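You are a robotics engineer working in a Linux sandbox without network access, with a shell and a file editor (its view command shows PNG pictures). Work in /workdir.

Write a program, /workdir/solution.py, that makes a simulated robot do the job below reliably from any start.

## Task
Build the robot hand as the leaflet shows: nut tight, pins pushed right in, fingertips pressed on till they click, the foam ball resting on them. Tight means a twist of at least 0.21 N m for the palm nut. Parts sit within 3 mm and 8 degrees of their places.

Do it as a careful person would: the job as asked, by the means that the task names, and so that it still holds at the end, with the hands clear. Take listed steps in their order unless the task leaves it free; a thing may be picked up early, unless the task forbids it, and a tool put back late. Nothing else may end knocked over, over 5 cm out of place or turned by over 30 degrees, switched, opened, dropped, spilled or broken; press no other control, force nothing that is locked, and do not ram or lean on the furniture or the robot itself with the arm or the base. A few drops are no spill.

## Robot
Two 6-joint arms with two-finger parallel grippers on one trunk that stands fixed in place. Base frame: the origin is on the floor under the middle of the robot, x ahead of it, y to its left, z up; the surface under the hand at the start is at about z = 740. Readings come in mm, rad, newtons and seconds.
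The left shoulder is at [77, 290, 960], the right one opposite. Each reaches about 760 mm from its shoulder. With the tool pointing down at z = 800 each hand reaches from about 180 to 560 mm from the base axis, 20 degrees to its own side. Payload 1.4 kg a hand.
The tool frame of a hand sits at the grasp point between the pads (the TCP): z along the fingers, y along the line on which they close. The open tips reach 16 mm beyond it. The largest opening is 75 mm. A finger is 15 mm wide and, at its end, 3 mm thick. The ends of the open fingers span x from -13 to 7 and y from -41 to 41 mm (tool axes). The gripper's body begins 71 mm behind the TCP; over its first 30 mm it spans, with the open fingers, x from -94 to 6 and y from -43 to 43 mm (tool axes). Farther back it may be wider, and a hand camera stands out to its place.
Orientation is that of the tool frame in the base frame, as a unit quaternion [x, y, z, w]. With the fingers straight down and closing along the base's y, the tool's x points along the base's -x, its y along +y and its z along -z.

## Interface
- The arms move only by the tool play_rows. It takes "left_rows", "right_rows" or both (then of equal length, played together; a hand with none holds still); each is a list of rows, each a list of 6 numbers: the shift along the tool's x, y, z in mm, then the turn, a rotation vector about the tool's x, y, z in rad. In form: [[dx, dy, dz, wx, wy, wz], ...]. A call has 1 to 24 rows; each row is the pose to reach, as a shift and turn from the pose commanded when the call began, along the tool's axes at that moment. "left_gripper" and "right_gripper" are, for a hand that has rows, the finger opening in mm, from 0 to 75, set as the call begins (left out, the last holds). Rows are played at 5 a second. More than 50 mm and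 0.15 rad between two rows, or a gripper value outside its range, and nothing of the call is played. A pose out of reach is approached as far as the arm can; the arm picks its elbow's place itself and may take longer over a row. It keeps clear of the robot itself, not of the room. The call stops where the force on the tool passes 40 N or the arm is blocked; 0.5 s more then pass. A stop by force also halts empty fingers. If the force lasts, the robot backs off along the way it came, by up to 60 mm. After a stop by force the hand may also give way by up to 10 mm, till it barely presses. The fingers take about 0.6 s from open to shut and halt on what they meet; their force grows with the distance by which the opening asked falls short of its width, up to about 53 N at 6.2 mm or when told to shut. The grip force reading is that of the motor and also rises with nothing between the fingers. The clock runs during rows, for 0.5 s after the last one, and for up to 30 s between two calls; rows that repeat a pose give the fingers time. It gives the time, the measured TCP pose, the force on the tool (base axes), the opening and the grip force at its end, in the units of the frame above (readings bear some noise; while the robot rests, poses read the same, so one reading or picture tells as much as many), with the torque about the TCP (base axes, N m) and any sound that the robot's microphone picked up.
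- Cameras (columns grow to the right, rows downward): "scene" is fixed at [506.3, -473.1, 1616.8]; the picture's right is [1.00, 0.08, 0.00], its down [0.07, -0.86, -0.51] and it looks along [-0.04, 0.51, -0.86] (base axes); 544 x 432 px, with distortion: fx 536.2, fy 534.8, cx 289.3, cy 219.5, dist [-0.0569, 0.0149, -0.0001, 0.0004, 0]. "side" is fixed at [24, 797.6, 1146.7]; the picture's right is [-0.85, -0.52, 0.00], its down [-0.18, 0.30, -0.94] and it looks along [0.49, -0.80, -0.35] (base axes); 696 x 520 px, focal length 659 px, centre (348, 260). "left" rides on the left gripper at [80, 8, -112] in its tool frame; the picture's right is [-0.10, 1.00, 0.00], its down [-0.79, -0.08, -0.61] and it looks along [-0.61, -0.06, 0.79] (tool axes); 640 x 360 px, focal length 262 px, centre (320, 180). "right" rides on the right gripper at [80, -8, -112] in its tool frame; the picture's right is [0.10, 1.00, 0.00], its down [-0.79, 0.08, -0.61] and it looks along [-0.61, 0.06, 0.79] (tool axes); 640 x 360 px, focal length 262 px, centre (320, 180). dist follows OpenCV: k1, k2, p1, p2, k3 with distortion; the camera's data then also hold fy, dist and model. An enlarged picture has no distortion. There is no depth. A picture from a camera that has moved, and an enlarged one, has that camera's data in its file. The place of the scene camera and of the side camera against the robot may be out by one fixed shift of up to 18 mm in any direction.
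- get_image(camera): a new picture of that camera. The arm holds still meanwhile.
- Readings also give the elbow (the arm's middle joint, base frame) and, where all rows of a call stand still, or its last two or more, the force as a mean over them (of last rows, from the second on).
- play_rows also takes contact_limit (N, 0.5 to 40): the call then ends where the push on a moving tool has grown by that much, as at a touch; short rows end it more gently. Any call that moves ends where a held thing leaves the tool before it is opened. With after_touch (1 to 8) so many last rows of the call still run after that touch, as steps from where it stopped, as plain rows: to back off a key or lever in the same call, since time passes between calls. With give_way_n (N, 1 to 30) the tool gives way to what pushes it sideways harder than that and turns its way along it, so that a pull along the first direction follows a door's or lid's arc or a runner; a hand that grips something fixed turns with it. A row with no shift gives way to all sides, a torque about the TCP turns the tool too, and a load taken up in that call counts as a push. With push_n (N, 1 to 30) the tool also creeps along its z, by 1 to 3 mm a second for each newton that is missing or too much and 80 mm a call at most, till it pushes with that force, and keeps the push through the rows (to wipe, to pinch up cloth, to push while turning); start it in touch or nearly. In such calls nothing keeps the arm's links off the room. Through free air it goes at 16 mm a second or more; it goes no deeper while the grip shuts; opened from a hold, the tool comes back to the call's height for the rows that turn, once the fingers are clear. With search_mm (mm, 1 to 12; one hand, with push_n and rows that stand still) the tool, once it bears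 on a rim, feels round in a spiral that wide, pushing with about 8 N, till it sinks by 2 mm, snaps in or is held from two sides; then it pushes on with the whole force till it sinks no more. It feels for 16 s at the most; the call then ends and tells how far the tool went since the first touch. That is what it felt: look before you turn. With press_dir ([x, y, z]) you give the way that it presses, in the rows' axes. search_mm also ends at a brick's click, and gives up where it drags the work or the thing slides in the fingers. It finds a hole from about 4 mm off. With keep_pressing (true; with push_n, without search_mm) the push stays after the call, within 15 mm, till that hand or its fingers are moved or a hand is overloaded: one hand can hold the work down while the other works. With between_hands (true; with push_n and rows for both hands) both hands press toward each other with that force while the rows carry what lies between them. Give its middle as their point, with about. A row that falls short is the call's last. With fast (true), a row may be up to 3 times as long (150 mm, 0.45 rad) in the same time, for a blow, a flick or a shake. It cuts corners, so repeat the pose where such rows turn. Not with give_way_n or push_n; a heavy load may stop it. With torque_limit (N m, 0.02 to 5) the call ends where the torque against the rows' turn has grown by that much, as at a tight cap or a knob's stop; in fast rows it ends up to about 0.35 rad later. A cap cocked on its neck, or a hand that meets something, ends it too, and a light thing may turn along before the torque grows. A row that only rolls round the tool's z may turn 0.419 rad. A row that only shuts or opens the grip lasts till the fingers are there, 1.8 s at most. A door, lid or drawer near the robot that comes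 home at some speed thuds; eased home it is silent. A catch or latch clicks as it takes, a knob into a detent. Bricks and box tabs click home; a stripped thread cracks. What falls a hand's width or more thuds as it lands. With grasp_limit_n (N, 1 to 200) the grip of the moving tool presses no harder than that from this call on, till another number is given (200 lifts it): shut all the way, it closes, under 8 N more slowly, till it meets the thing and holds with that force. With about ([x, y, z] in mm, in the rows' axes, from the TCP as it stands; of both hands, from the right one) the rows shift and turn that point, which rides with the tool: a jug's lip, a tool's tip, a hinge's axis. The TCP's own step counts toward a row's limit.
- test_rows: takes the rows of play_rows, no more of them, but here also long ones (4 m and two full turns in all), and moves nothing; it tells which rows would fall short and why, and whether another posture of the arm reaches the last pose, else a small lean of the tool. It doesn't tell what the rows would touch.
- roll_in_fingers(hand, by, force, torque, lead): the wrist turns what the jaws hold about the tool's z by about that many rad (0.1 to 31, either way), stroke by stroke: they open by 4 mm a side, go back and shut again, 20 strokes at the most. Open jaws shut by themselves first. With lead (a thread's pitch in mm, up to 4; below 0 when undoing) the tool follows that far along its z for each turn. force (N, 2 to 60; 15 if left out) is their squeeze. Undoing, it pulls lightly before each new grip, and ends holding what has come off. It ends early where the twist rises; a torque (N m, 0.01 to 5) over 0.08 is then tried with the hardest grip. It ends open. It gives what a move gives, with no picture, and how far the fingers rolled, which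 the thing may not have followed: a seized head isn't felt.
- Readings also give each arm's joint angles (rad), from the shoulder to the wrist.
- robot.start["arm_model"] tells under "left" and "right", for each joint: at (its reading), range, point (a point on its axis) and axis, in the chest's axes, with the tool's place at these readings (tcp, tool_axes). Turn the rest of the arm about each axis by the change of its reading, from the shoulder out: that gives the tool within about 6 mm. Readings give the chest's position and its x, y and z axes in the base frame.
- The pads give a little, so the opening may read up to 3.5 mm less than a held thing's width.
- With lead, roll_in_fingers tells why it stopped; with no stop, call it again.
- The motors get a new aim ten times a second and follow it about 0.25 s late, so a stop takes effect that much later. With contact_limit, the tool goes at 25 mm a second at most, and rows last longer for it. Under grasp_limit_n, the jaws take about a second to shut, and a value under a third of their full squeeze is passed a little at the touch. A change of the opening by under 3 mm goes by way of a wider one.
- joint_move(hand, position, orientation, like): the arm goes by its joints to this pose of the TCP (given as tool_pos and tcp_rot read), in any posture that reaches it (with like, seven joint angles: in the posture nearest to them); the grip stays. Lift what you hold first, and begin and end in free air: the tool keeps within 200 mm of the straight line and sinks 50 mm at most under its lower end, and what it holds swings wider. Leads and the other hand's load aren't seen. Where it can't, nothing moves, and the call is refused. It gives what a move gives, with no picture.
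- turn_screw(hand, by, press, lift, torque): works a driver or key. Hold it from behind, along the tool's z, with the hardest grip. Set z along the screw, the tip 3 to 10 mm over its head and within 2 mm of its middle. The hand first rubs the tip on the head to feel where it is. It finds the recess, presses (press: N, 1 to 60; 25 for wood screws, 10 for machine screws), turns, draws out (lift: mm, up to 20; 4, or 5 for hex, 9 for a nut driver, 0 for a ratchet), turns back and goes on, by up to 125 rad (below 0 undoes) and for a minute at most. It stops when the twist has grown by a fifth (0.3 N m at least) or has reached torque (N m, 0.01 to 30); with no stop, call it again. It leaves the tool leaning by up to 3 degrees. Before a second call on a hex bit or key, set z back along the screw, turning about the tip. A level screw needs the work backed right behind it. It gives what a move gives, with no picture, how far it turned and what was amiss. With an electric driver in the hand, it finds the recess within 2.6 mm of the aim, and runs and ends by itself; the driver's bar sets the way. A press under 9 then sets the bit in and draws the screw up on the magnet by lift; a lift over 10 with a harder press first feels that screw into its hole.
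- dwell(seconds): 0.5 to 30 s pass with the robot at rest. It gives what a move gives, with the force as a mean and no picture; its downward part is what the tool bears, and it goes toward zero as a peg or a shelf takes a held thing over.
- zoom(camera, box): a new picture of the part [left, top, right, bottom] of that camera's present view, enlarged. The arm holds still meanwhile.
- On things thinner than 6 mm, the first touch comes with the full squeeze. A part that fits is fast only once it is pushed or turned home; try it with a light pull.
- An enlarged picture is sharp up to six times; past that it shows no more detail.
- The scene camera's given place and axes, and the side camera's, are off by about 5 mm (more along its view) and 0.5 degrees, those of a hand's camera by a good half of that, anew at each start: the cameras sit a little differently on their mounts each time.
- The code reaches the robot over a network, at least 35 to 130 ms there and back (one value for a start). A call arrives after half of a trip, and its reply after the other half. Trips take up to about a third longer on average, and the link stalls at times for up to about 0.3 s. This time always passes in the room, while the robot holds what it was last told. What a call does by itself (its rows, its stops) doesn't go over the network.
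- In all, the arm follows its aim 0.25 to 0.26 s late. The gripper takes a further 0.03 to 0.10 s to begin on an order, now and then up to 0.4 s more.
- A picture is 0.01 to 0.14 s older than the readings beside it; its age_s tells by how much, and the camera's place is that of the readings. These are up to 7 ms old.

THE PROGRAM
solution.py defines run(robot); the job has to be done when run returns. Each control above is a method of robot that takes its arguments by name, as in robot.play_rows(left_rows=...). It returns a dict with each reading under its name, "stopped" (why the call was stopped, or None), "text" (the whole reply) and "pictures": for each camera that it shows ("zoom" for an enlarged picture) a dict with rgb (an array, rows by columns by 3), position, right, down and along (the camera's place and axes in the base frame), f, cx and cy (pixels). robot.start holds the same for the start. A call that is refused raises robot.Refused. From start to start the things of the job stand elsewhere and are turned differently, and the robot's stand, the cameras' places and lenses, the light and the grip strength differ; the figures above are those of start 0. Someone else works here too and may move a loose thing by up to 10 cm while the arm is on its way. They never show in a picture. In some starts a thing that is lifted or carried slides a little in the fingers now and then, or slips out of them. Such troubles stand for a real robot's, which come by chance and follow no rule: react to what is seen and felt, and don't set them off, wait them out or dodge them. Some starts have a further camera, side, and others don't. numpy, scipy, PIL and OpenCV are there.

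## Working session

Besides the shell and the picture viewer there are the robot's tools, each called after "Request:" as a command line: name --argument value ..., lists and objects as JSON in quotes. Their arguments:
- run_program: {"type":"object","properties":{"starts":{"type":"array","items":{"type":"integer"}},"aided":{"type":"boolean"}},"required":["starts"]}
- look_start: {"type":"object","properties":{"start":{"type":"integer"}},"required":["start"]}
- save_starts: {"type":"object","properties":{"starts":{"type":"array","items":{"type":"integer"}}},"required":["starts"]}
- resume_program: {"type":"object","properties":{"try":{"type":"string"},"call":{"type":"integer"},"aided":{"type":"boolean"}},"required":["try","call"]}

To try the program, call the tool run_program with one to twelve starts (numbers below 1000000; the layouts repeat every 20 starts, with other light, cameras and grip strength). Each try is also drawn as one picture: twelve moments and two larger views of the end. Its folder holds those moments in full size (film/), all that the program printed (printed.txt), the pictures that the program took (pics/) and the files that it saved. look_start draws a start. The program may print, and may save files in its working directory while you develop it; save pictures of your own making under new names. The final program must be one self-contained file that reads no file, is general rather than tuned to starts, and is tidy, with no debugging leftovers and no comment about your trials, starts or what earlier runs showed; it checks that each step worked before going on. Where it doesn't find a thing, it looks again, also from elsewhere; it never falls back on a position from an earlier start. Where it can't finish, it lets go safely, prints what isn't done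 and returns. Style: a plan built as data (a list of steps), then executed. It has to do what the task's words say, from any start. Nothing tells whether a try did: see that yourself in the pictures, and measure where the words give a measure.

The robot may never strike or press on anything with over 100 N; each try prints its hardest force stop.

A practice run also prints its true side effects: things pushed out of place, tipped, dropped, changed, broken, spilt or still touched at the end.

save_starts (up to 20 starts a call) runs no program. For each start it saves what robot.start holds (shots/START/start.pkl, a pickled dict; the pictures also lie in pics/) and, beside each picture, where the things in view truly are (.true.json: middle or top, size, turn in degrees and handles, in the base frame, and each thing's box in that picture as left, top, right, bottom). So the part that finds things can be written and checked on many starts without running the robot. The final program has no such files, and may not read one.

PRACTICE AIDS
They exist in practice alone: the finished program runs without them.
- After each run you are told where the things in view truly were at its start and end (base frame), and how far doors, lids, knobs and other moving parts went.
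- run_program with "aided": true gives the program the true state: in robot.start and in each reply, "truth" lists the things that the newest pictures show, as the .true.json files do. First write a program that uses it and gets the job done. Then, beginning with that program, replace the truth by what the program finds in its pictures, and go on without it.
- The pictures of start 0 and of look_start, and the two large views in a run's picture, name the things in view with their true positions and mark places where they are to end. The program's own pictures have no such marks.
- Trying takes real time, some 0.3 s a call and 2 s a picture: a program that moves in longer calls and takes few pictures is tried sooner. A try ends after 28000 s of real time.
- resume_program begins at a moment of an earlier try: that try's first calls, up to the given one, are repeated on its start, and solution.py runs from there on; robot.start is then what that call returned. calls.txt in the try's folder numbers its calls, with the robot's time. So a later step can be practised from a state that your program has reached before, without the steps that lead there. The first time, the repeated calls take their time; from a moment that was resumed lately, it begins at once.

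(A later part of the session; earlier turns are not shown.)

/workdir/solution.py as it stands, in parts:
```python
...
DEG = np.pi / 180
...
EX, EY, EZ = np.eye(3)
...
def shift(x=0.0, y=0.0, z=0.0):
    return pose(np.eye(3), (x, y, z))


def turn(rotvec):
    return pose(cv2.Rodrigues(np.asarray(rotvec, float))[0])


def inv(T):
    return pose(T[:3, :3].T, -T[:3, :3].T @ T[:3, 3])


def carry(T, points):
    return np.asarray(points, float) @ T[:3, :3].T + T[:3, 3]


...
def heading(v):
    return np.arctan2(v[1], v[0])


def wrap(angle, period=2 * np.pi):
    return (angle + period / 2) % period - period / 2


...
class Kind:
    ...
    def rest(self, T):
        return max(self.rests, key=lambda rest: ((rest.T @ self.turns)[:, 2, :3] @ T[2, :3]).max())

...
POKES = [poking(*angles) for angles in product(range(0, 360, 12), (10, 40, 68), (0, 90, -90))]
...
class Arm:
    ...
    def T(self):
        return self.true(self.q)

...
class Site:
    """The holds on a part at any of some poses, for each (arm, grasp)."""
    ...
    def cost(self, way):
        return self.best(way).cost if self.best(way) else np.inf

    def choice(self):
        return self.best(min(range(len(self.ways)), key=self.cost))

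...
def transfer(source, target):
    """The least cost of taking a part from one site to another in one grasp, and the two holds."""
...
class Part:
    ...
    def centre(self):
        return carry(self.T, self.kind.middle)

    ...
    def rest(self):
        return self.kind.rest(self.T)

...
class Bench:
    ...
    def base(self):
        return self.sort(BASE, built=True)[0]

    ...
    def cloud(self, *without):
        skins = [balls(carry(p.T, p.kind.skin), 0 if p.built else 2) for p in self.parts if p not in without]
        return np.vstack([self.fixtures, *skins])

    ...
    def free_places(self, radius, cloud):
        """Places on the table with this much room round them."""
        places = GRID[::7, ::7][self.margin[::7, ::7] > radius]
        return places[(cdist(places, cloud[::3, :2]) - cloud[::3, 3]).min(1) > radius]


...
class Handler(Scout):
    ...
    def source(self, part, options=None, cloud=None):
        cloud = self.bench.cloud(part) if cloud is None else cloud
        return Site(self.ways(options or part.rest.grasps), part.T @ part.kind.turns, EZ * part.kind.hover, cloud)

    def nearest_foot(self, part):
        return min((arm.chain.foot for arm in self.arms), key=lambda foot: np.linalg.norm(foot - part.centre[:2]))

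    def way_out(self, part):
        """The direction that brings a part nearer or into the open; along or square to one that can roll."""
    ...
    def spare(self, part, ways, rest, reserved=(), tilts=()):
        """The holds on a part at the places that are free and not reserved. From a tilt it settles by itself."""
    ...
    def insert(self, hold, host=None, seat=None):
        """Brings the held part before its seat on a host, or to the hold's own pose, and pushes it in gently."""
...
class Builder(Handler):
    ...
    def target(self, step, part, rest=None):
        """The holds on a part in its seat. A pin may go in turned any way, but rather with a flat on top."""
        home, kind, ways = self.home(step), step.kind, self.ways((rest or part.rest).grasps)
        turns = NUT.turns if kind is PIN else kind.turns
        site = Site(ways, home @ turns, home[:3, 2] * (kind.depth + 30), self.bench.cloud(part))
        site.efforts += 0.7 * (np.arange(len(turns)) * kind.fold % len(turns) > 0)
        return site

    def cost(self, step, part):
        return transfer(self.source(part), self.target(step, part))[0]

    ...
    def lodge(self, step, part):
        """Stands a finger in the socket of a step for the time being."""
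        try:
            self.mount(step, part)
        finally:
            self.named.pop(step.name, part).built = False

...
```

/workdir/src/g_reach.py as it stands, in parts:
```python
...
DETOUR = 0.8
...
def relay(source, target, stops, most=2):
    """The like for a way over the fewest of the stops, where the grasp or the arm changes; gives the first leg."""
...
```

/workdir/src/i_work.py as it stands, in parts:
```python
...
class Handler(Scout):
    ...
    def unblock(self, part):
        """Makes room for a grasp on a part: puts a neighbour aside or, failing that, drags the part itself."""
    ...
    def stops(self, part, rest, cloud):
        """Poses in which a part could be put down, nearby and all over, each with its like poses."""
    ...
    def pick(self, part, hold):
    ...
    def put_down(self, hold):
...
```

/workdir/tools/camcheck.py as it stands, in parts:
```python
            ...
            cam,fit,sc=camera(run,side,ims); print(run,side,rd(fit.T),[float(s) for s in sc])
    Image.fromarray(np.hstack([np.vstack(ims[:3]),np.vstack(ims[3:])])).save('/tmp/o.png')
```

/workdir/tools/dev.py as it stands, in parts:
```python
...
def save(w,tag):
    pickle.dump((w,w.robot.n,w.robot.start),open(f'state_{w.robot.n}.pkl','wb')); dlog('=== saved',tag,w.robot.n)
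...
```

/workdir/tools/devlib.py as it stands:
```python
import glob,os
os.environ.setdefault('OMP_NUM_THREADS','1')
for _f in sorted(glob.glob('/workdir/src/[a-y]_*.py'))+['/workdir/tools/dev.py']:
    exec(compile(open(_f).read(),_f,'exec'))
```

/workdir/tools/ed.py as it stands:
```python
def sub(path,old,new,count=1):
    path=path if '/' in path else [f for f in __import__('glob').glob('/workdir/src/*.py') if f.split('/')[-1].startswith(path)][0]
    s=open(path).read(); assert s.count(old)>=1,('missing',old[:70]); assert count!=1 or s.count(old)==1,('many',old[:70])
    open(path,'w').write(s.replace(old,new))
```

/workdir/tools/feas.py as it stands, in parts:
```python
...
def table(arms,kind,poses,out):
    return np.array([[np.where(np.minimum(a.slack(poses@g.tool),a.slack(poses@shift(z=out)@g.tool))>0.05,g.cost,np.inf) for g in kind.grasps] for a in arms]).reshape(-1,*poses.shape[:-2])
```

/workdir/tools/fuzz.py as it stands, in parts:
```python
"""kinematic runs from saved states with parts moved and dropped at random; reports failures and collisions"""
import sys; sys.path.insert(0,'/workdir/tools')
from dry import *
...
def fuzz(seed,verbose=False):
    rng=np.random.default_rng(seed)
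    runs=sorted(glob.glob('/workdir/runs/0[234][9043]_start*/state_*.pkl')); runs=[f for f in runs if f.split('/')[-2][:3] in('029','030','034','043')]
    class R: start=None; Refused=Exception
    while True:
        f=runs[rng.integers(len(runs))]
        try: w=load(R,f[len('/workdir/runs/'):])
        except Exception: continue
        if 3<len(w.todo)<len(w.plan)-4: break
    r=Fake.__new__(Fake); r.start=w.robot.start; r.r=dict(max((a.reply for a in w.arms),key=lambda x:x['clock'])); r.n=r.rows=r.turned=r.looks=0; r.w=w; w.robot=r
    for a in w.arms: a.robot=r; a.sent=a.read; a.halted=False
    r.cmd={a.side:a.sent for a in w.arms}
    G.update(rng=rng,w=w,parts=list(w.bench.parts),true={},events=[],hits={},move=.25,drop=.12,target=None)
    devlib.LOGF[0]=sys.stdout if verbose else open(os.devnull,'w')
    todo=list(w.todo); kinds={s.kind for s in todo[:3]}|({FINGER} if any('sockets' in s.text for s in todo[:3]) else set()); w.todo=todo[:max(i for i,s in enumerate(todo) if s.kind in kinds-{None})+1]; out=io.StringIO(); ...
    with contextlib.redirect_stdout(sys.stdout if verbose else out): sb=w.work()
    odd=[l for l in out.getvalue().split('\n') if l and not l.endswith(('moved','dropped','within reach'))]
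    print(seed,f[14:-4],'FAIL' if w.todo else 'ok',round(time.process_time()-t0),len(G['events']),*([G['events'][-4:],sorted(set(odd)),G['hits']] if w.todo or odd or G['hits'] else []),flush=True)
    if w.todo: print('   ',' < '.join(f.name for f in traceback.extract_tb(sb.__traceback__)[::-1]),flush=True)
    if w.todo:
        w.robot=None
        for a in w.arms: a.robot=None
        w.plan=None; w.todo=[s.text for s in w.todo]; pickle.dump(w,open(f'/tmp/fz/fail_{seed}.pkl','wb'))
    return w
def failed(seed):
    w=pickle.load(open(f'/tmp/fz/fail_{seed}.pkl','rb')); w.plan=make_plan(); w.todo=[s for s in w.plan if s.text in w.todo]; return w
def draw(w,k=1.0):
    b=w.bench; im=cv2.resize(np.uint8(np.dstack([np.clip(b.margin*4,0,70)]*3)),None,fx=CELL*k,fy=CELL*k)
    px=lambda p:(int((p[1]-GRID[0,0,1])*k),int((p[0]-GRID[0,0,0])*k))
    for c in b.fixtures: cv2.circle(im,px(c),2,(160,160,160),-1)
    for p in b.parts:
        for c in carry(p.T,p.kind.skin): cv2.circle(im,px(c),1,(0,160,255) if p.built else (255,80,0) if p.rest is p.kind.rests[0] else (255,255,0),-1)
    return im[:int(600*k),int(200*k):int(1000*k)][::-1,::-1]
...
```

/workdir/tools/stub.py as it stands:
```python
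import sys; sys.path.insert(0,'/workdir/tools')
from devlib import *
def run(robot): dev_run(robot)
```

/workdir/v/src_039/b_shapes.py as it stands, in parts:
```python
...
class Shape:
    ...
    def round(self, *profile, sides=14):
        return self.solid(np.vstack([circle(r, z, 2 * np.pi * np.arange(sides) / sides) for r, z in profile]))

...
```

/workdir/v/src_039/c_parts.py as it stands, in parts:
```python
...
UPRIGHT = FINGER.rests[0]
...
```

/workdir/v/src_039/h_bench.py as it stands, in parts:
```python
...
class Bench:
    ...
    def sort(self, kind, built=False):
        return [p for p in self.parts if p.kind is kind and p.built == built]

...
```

```bash
cd /workdir && cat > /tmp/e.py <<'E'
import sys; sys.path.insert(0,'tools')
from ed import sub
sub('i_','''    def way_out(self, part):
        """The direction that brings a part nearer or into the open; along or square to one that can roll."""
        foot = self.nearest_foot(part)
        way = foot - part.centre[:2]
        if np.linalg.norm(way) < 620:
            places = self.bench.free_places(part.kind.radius + 35, self.bench.cloud(part))
            reach, apart = cdist([foot, self.bench.base.T[:2, 3]], places)
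            way = min(places[(np.abs(reach - 450) < 150) & (apart > 150)] - part.centre[:2], key=np.linalg.norm)
        return turn(EZ * (heading(way) - part.rolls * wrap(heading(way) - heading(part.T[:3, 2]), np.pi / 2)))[:3, 0]

    def poke(self, part, cloud):
        """The holds of the shut jaws' tip on top of a part, before and after it is dragged."""
        skin, way = carry(part.T, part.kind.skin), self.way_out(part)
        top = skin[skin[:, 2] > np.percentile(skin[:, 2], 80) - 1]
        spot = top[np.argsort(np.linalg.norm(top - top.mean(0) + 9 * way - 6 * EZ, axis=1))[:6]].mean(0)
        place = inv(part.T) @ shift(*spot) @ turn(EZ * heading(way))
        pokes = [poke for poke in POKES if not part.rolls or abs(poke.tool[1, 2]) < 0.1]
        ways = self.ways([replace(poke, tool=place @ poke.tool) for poke in pokes])
        return transfer(*(Site(ways, shift(*way * far) @ part.T[None], 40 * EZ, cloud) for far in (0, 70)))[1:]
''','''    def ways_out(self, part):
        """The best directions to bring a part nearer or into the open; along or square to one that can roll."""
        foot = self.nearest_foot(part)
        ways, sectors = [foot - part.centre[:2]], {}
        if np.linalg.norm(ways[0]) < 620:
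            places = self.bench.free_places(part.kind.radius + 35, self.bench.cloud(part))
            reach, apart = cdist([foot, self.bench.base.T[:2, 3]], places)
            ways = sorted(places[(np.abs(reach - 450) < 150) & (apart > 150)] - part.centre[:2], key=np.linalg.norm)
        for angle in map(heading, ways):
            angle -= part.rolls * wrap(angle - heading(part.T[:3, 2]), np.pi / 2)
            sectors.setdefault(angle // (40 * DEG), turn(EZ * angle)[:3, 0])
        return list(sectors.values())[:4]

    def poke(self, part, cloud):
        """The holds of the shut jaws' tip on top of a part, before and after it is dragged."""
        skin = carry(part.T, part.kind.skin)
        top = skin[skin[:, 2] > np.percentile(skin[:, 2], 80) - 1]
        pokes = [poke for poke in POKES if not part.rolls or abs(poke.tool[1, 2]) < 0.1]
        for way in self.ways_out(part):
            spot = top[np.argsort(np.linalg.norm(top - top.mean(0) + 9 * way - 6 * EZ, axis=1))[:6]].mean(0)
            place = inv(part.T) @ shift(*spot) @ turn(EZ * heading(way))
            ways = self.ways([replace(poke, tool=place @ poke.tool) for poke in pokes])
            holds = transfer(*(Site(ways, shift(*way * far) @ part.T[None], 40 * EZ, cloud) for far in (0, 70)))[1:]
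            if holds[0]:
                return holds
        return None, None
''')
sub('j_','''            self.lodge(min(free, key=lambda s: (self.cost(s, part), self.target(s, part).choice() is None)), part)
''','''            sites = self.source(part), self.spare(part, self.ways(part.rest.grasps), part.rest)
            self.lodge(min(free, key=lambda s: [transfer(site, self.target(s, part))[0] for site in sites]), part)
''')
E
python3 /tmp/e.py; cat src/[a-y]_*.py > solution.py
(timeout 540 sh -c 'python3 tools/fuzz.py 23 24; python3 tools/fuzz.py 40 200' > /tmp/fz_a.txt 2>&1 & timeout 540 sh -c 'python3 tools/fuzz.py 203 204; python3 tools/fuzz.py 220 400' > /tmp/fz_b.txt 2>&1; wait); pkill -f tools/fuzz.py; cat /tmp/fz_[ab].txt | wc -l; head -qn1 /tmp/fz_[ab].txt; cat /tmp/fz_[ab].txt | grep -E "FAIL|\[| < " | sed 's/np.float64//g' | cut -c1-420
```

```text
35
23 029_start57/state_772 FAIL 53 4 ['move pin [ 254. -206.]', 'move pin [ 272. -266.]', 'drop pin rest 0 [ 326. -229.]', 'drop pin rest 0 [268. -99.]'] ['put the third pin on the palm plate: no hand gets at the pin'] {}
203 030_start69/state_280 FAIL 78 7 ['move palm nut [499. 138.]', 'move palm nut [464. 228.]', 'move palm nut [482. 158.]', 'drop finger rest 1 [477. 183.]'] ['put the first finger on the palm plate: no grasp takes the finger to its place'] {}
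23 029_start57/state_772 FAIL 53 4 ['move pin [ 254. -206.]', 'move pin [ 272. -266.]', 'drop pin rest 0 [ 326. -229.]', 'drop pin rest 0 [268. -99.]'] ['put the third pin on the palm plate: no hand gets at the pin'] {}
    unblock < fetch < mount < work
42 029_start59/state_935 FAIL 3 0 [] ['put the second pin on the palm plate: no hand gets at the pin'] {}
    unblock < fetch < mount < work
46 043_start146/state_789 FAIL 104 12 ['drag fingertip', 'drag fingertip', 'drag fingertip', 'drag fingertip'] [] {}
    drag < drag < unblock < fetch < put_aside < stand_up < mount < work
203 030_start69/state_280 FAIL 78 7 ['move palm nut [499. 138.]', 'move palm nut [464. 228.]', 'move palm nut [482. 158.]', 'drop finger rest 1 [477. 183.]'] ['put the first finger on the palm plate: no grasp takes the finger to its place'] {}
    fetch < mount < lodge < mount_finger < work
```

```bash
cd /workdir && cat > /tmp/a.py <<'E'
import sys; sys.path.insert(0,'/workdir/tools')
from fuzz import *
np.set_printoptions(precision=2)
ims=[]
for k in (23,42,46,203):
    w=failed(k); ims.append(draw(w,.7)); print(k,w.bench.base.T[:2,3],[(p.centre,round(heading(p.T[:3,2])/DEG),p.kind.rests.index(p.rest),[round(heading(x)/DEG) for x in w.ways_out(p)]) for p in w.bench.sort(w.todo[0].kind)])
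Image.fromarray(np.vstack([np.hstack(ims[:2]),np.hstack(ims[2:])])).save('/tmp/o.png')
E
python3 /tmp/a.py; grep -E "!!!" runs/029_start59/dev.txt | cut -c1-150 | head -5
```

```text
23 [346.94 -16.97] [(array([ 274.03, -101.3 ,  747.9 ]), 161, 0, [-19, 71, -109])]
42 [371.8  177.64] [(array([969.97,  95.97, 747.38]), 153, 0, [153]), (array([258.48, 189.32, 743.66]), -5, 0, [-95, 85, -5])]
46 [388.2  159.56] [(array([556.67, 102.75, 748.  ]), -29, 1, [61, -119, 151, 151])]
203 [392.89 157.01] [(array([565.33,  39.59, 796.15]), -177, 0, [115, 121, -135]), (array([564.89, -20.25, 796.15]), -169, 0, []), (array([474.23, 134.68, 747.2 ]), -83, 1, [102, 79, -115])]
!!! setback simulated drop dropping < fly < travel < put_down < g < put_aside < set_base < work
!!! setback the motor is not where it was sight < reach_for < pick < g < fetch < mount < work
!!! setback simulated drop dropping < fly < travel < insert < g < mount < work
!!! setback simulated drop dropping < fly < travel < insert < g < mount < work
!!! setback simulated drop dropping < fly < travel < insert < g < mount < work
```

View /tmp/o.png

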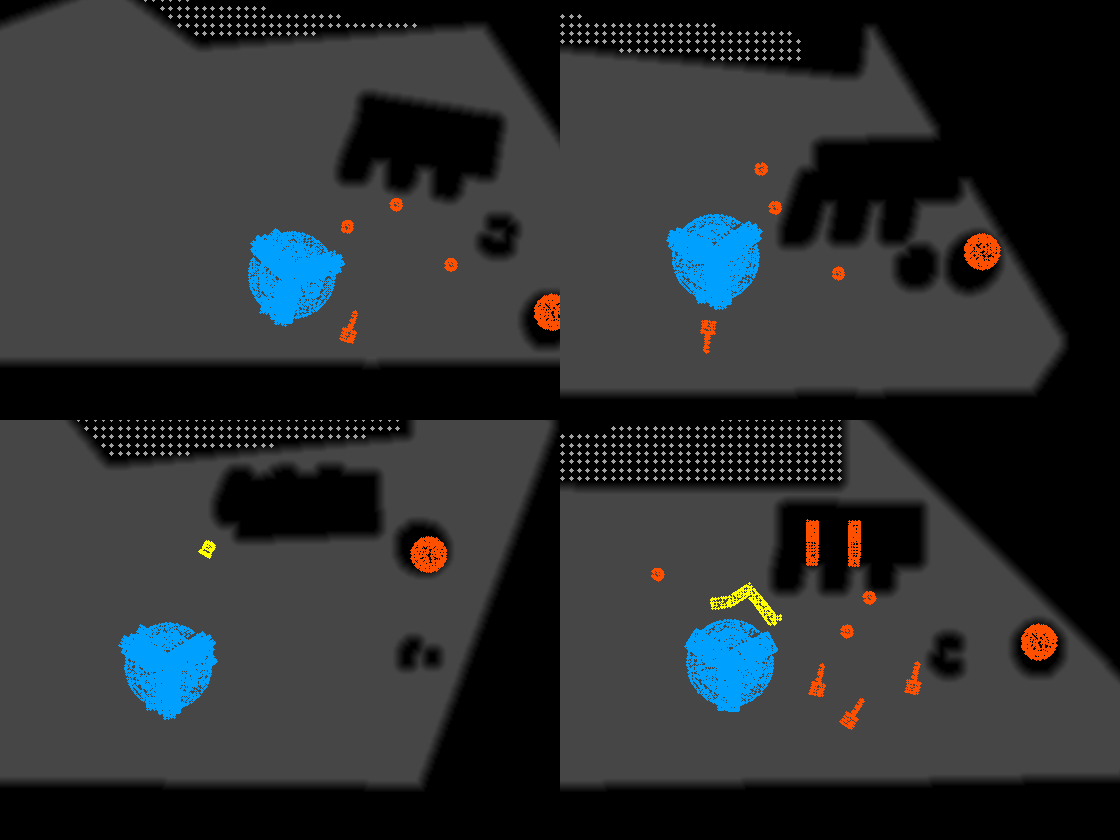

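```bash
cd /workdir && cat > /tmp/e.py <<'E'
import sys; sys.path.insert(0,'tools')
from ed import sub
sub('i_','''        """The best directions to bring a part nearer or into the open; along or square to one that can roll."""
        foot = self.nearest_foot(part)
        ways, sectors = [foot - part.centre[:2]], {}
        if np.linalg.norm(ways[0]) < 620:
            places = self.bench.free_places(part.kind.radius + 35, self.bench.cloud(part))
            reach, apart = cdist([foot, self.bench.base.T[:2, 3]], places)
            ways = sorted(places[(np.abs(reach - 450) < 150) & (apart > 150)] - part.centre[:2], key=np.linalg.norm)
        for angle in map(heading, ways):
            angle -= part.rolls * wrap(angle - heading(part.T[:3, 2]), np.pi / 2)
            sectors.setdefault(angle // (40 * DEG), turn(EZ * angle)[:3, 0])
        return list(sectors.values())[:4]
''','''        """Directions that bring a part nearer or to where it can be grasped; along or square to one that can roll."""
        foot, cloud, taken = self.nearest_foot(part), self.bench.cloud(part), []
        places = self.bench.free_places(part.kind.radius + 35, cloud)
        reach, apart, move = cdist([foot, self.bench.base.T[:2, 3], part.centre[:2]], places)
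        places = places[(np.abs(reach - 450) < 150) & (apart > 150) & (np.abs(move - 170) < 130)]
        far = np.linalg.norm(foot - part.centre[:2]) > 620
        for way in sorted(([foot] if far else places) - part.centre[:2], key=np.linalg.norm):
            angle = heading(way) - part.rolls * wrap(heading(way) - heading(part.T[:3, 2]), np.pi / 2)
            if all(np.cos(angle - other) < 0.8 for other in taken):
                if far or self.source(replace(part, T=shift(*way) @ part.T), cloud=cloud).choice():
                    taken.append(angle)
                    yield turn(EZ * angle)[:3, 0]
''')
sub('i_','''    def fetch(self, part, target):
        """Picks a part up in a grasp that suits target(part), if need be by way of a stop on the table."""
        for _ in range(5):
            source, seat = self.source(part), target(part)
            if source.choice() is None:
                self.unblock(part)
                continue
            cost, take, leave = transfer(source, seat)
            if cost > 1.5 and part.rest is not UPRIGHT:
                detour, first, stop = relay(source, seat, self.stops(part, part.rest, source.cloud))
                if detour + DETOUR < cost:
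                    self.pick(part, first)
                    self.put_down(stop)
                    continue
            if not take:
                break
            self.pick(part, take)
            return leave
        raise''','''    def journey(self, part, source, seat):
        """The cost of taking a part to a site, the two holds of the first leg, and whether that is the only one."""
        cost, take, leave = transfer(source, seat)
        if cost > 1.5 and part.rest is not UPRIGHT:
            detour, first, stop = relay(source, seat, self.stops(part, part.rest, source.cloud))
            if detour + DETOUR < cost:
                return detour + DETOUR, first, stop, False
        return cost, take, leave, True

    def fetch(self, part, target):
        """Picks a part up in a grasp that suits target(part), if need be by way of stops on the table."""
        for _ in range(5):
            source = self.source(part)
            if source.choice() is None:
                self.unblock(part)
                continue
            take, leave, direct = self.journey(part, source, target(part))[1:]
            if not take:
                break
            self.pick(part, take)
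            if direct:
                return leave
            self.put_down(leave)
        raise''')
sub('j_','''            sites = self.source(part), self.spare(part, self.ways(part.rest.grasps), part.rest)
            self.lodge(min(free, key=lambda s: [transfer(site, self.target(s, part))[0] for site in sites]), part)
''','''            source = self.source(part)
            if source.choice():
                self.lodge(min(free, key=lambda s: self.journey(part, source, self.target(s, part))[0]), part)
            else:
                self.unblock(part)
''')
E
python3 /tmp/e.py; cat > /tmp/a.py <<'E'
import sys; sys.path.insert(0,'/workdir/tools')
from fuzz import *
np.set_printoptions(precision=2)
for k in (23,46):
    w=failed(k); part=w.bench.sort(w.todo[0].kind)[0]; cloud=w.bench.cloud(part); t=time.time()
    print(k,'ways',[round(heading(x)/DEG) for x in w.ways_out(part)],time.time()-t, w.poke(part,cloud)[0] is not None)
    for a in range(-140,-30,10):
        w.ways_out=lambda p:[turn(EZ*a*DEG)[:3,0]]
        h=w.poke(part,cloud); print(a,h[0] and (h[0].arm.side[0],round(h[0].cost,2),round(h[1].cost,2)),end='; ')
    print()
E
python3 /tmp/a.py | sed 's/np.float64//g'
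```

```text
23 ways [71, -19] 1.1342036724090576 False
-140 ('l', (0.92), (0.09)); -130 None; -120 ('l', (0.08), (0.15)); -110 ('l', (1.05), (0.11)); -100 ('l', (0.08), (0.07)); -90 ('l', (0.07), (0.07)); -80 ('l', (0.07), (0.07)); -70 ('l', (0.07), (0.07)); -60 ('l', (0.13), (0.07)); -50 ('l', (0.07), (0.07)); -40 ('r', (0.86), (0.14)); 
46 ways [61, -119, 151] 1.1456735134124756 True
-140 ('r', (0.29), (0.29)); -130 ('r', (0.29), (0.29)); -120 ('r', (0.38), (0.3)); -110 ('r', (0.62), (0.64)); -100 ('l', (0.61), (0.61)); -90 ('l', (0.43), (0.41)); -80 ('l', (0.4), (0.38)); -70 ('l', (0.37), (0.36)); -60 ('l', (0.34), (0.33)); -50 None; -40 None; 
```

```bash
cd /workdir && cat > /tmp/e.py <<'E'
import sys; sys.path.insert(0,'tools')
from ed import sub
sub('i_','places = self.bench.free_places(part.kind.radius + 35, cloud)','places = self.bench.free_places(part.kind.radius + 22, cloud)')
sub('i_','pokes = [poke for poke in POKES if not part.rolls or abs(poke.tool[1, 2]) < 0.1]','pokes = [replace(poke, cost=poke.cost + 3 * (part.rolls and abs(poke.tool[1, 2]) > 0.1)) for poke in POKES]')
E
python3 /tmp/e.py; cat src/[a-y]_*.py > solution.py
(timeout 560 sh -c 'python3 tools/fuzz.py 23 24; python3 tools/fuzz.py 46 47; python3 tools/fuzz.py 22 23; python3 tools/fuzz.py 60 200' > /tmp/fz_a.txt 2>&1 & timeout 560 sh -c 'python3 tools/fuzz.py 203 204; python3 tools/fuzz.py 200 201; python3 tools/fuzz.py 245 400' > /tmp/fz_b.txt 2>&1; wait); pkill -f tools/fuzz.py; cat /tmp/fz_[ab].txt | wc -l; head -qn2 /tmp/fz_[ab].txt | cut -c1-50; cat /tmp/fz_[ab].txt | grep -E "FAIL|\[| < " | sed 's/np.float64//g' | cut -c1-420
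```

```text
28
23 029_start57/state_772 ok 35 7
46 043_start146/state_789 FAIL 102 12 ['drag finge
203 030_start69/state_280 ok 76 7
200 029_start57/state_855 FAIL 153 4 ['drop finger
46 043_start146/state_789 FAIL 102 12 ['drag fingertip', 'drag fingertip', 'drag fingertip', 'move fingertip [537. 162.]'] [] {}
    sight < reach_for < seize < pick < g < fetch < put_aside < stand_up < mount < work
22 043_start141/state_578 FAIL 44 3 ['drop finger rest 2 [ 389. -126.]', 'drag finger', 'drag finger'] ['put the second finger on the palm plate: no grasp takes the finger to its place'] {}
    fetch < mount < lodge < mount_finger < work
74 029_start66/state_270 FAIL 27 1 ['drop finger rest 2 [484. 161.]'] ['put the third finger on the palm plate: no grasp takes the finger to its place'] {}
    fetch < mount < lodge < mount_finger < work
200 029_start57/state_855 FAIL 153 4 ['drop fingertip rest 0 [ 429. -137.]', 'drop fingertip rest 1 [300.  34.]', 'drop fingertip rest 1 [ 490. -152.]', 'move fingertip [ 340. -159.]'] ['put the third fingertip on the third finger: no hand gets at the fingertip'] {}
    unblock < fetch < put_aside < stand_up < mount < work
```

```bash
cd /workdir && cat runs/0{22,24,25,28,30,31,33,34,35,39,43}_*/printed.txt | grep "left the tool" | cut -d: -f1 | sed -E 's/(first|second|third) //g' | sort | uniq -c; ls -d runs/0{22,24,25,28,30,31,33,34,35,39,43}_* | wc -l; grep -l "finger on the palm plate.*left the tool" runs/*/printed.txt
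```

```text
      1 put the finger on the palm plate
      1 put the fingertip on the finger
      9 put the motor on the wrist base
      4 put the palm nut on the palm plate
      4 put the palm plate on the wrist base
      6 put the pin on the palm plate
      2 stand the wrist base within reach
101
runs/035_start208/printed.txt
```

```bash
cd /workdir && awk 'length>120{print FILENAME": "FNR}' src/*.py; rm -rf v/src_045; cp -r src v/src_045; sed -i 's/move=.25,drop=.12/move=.2,drop=.06/' tools/fuzz.py; (nice -n 19 timeout 3000 python3 tools/fuzz.py 400 700 > /tmp/fz_c.txt 2>&1 &) ; cp tools/stub.py solution.py && python3 -c "import solution"
```

```text
(no output)
```

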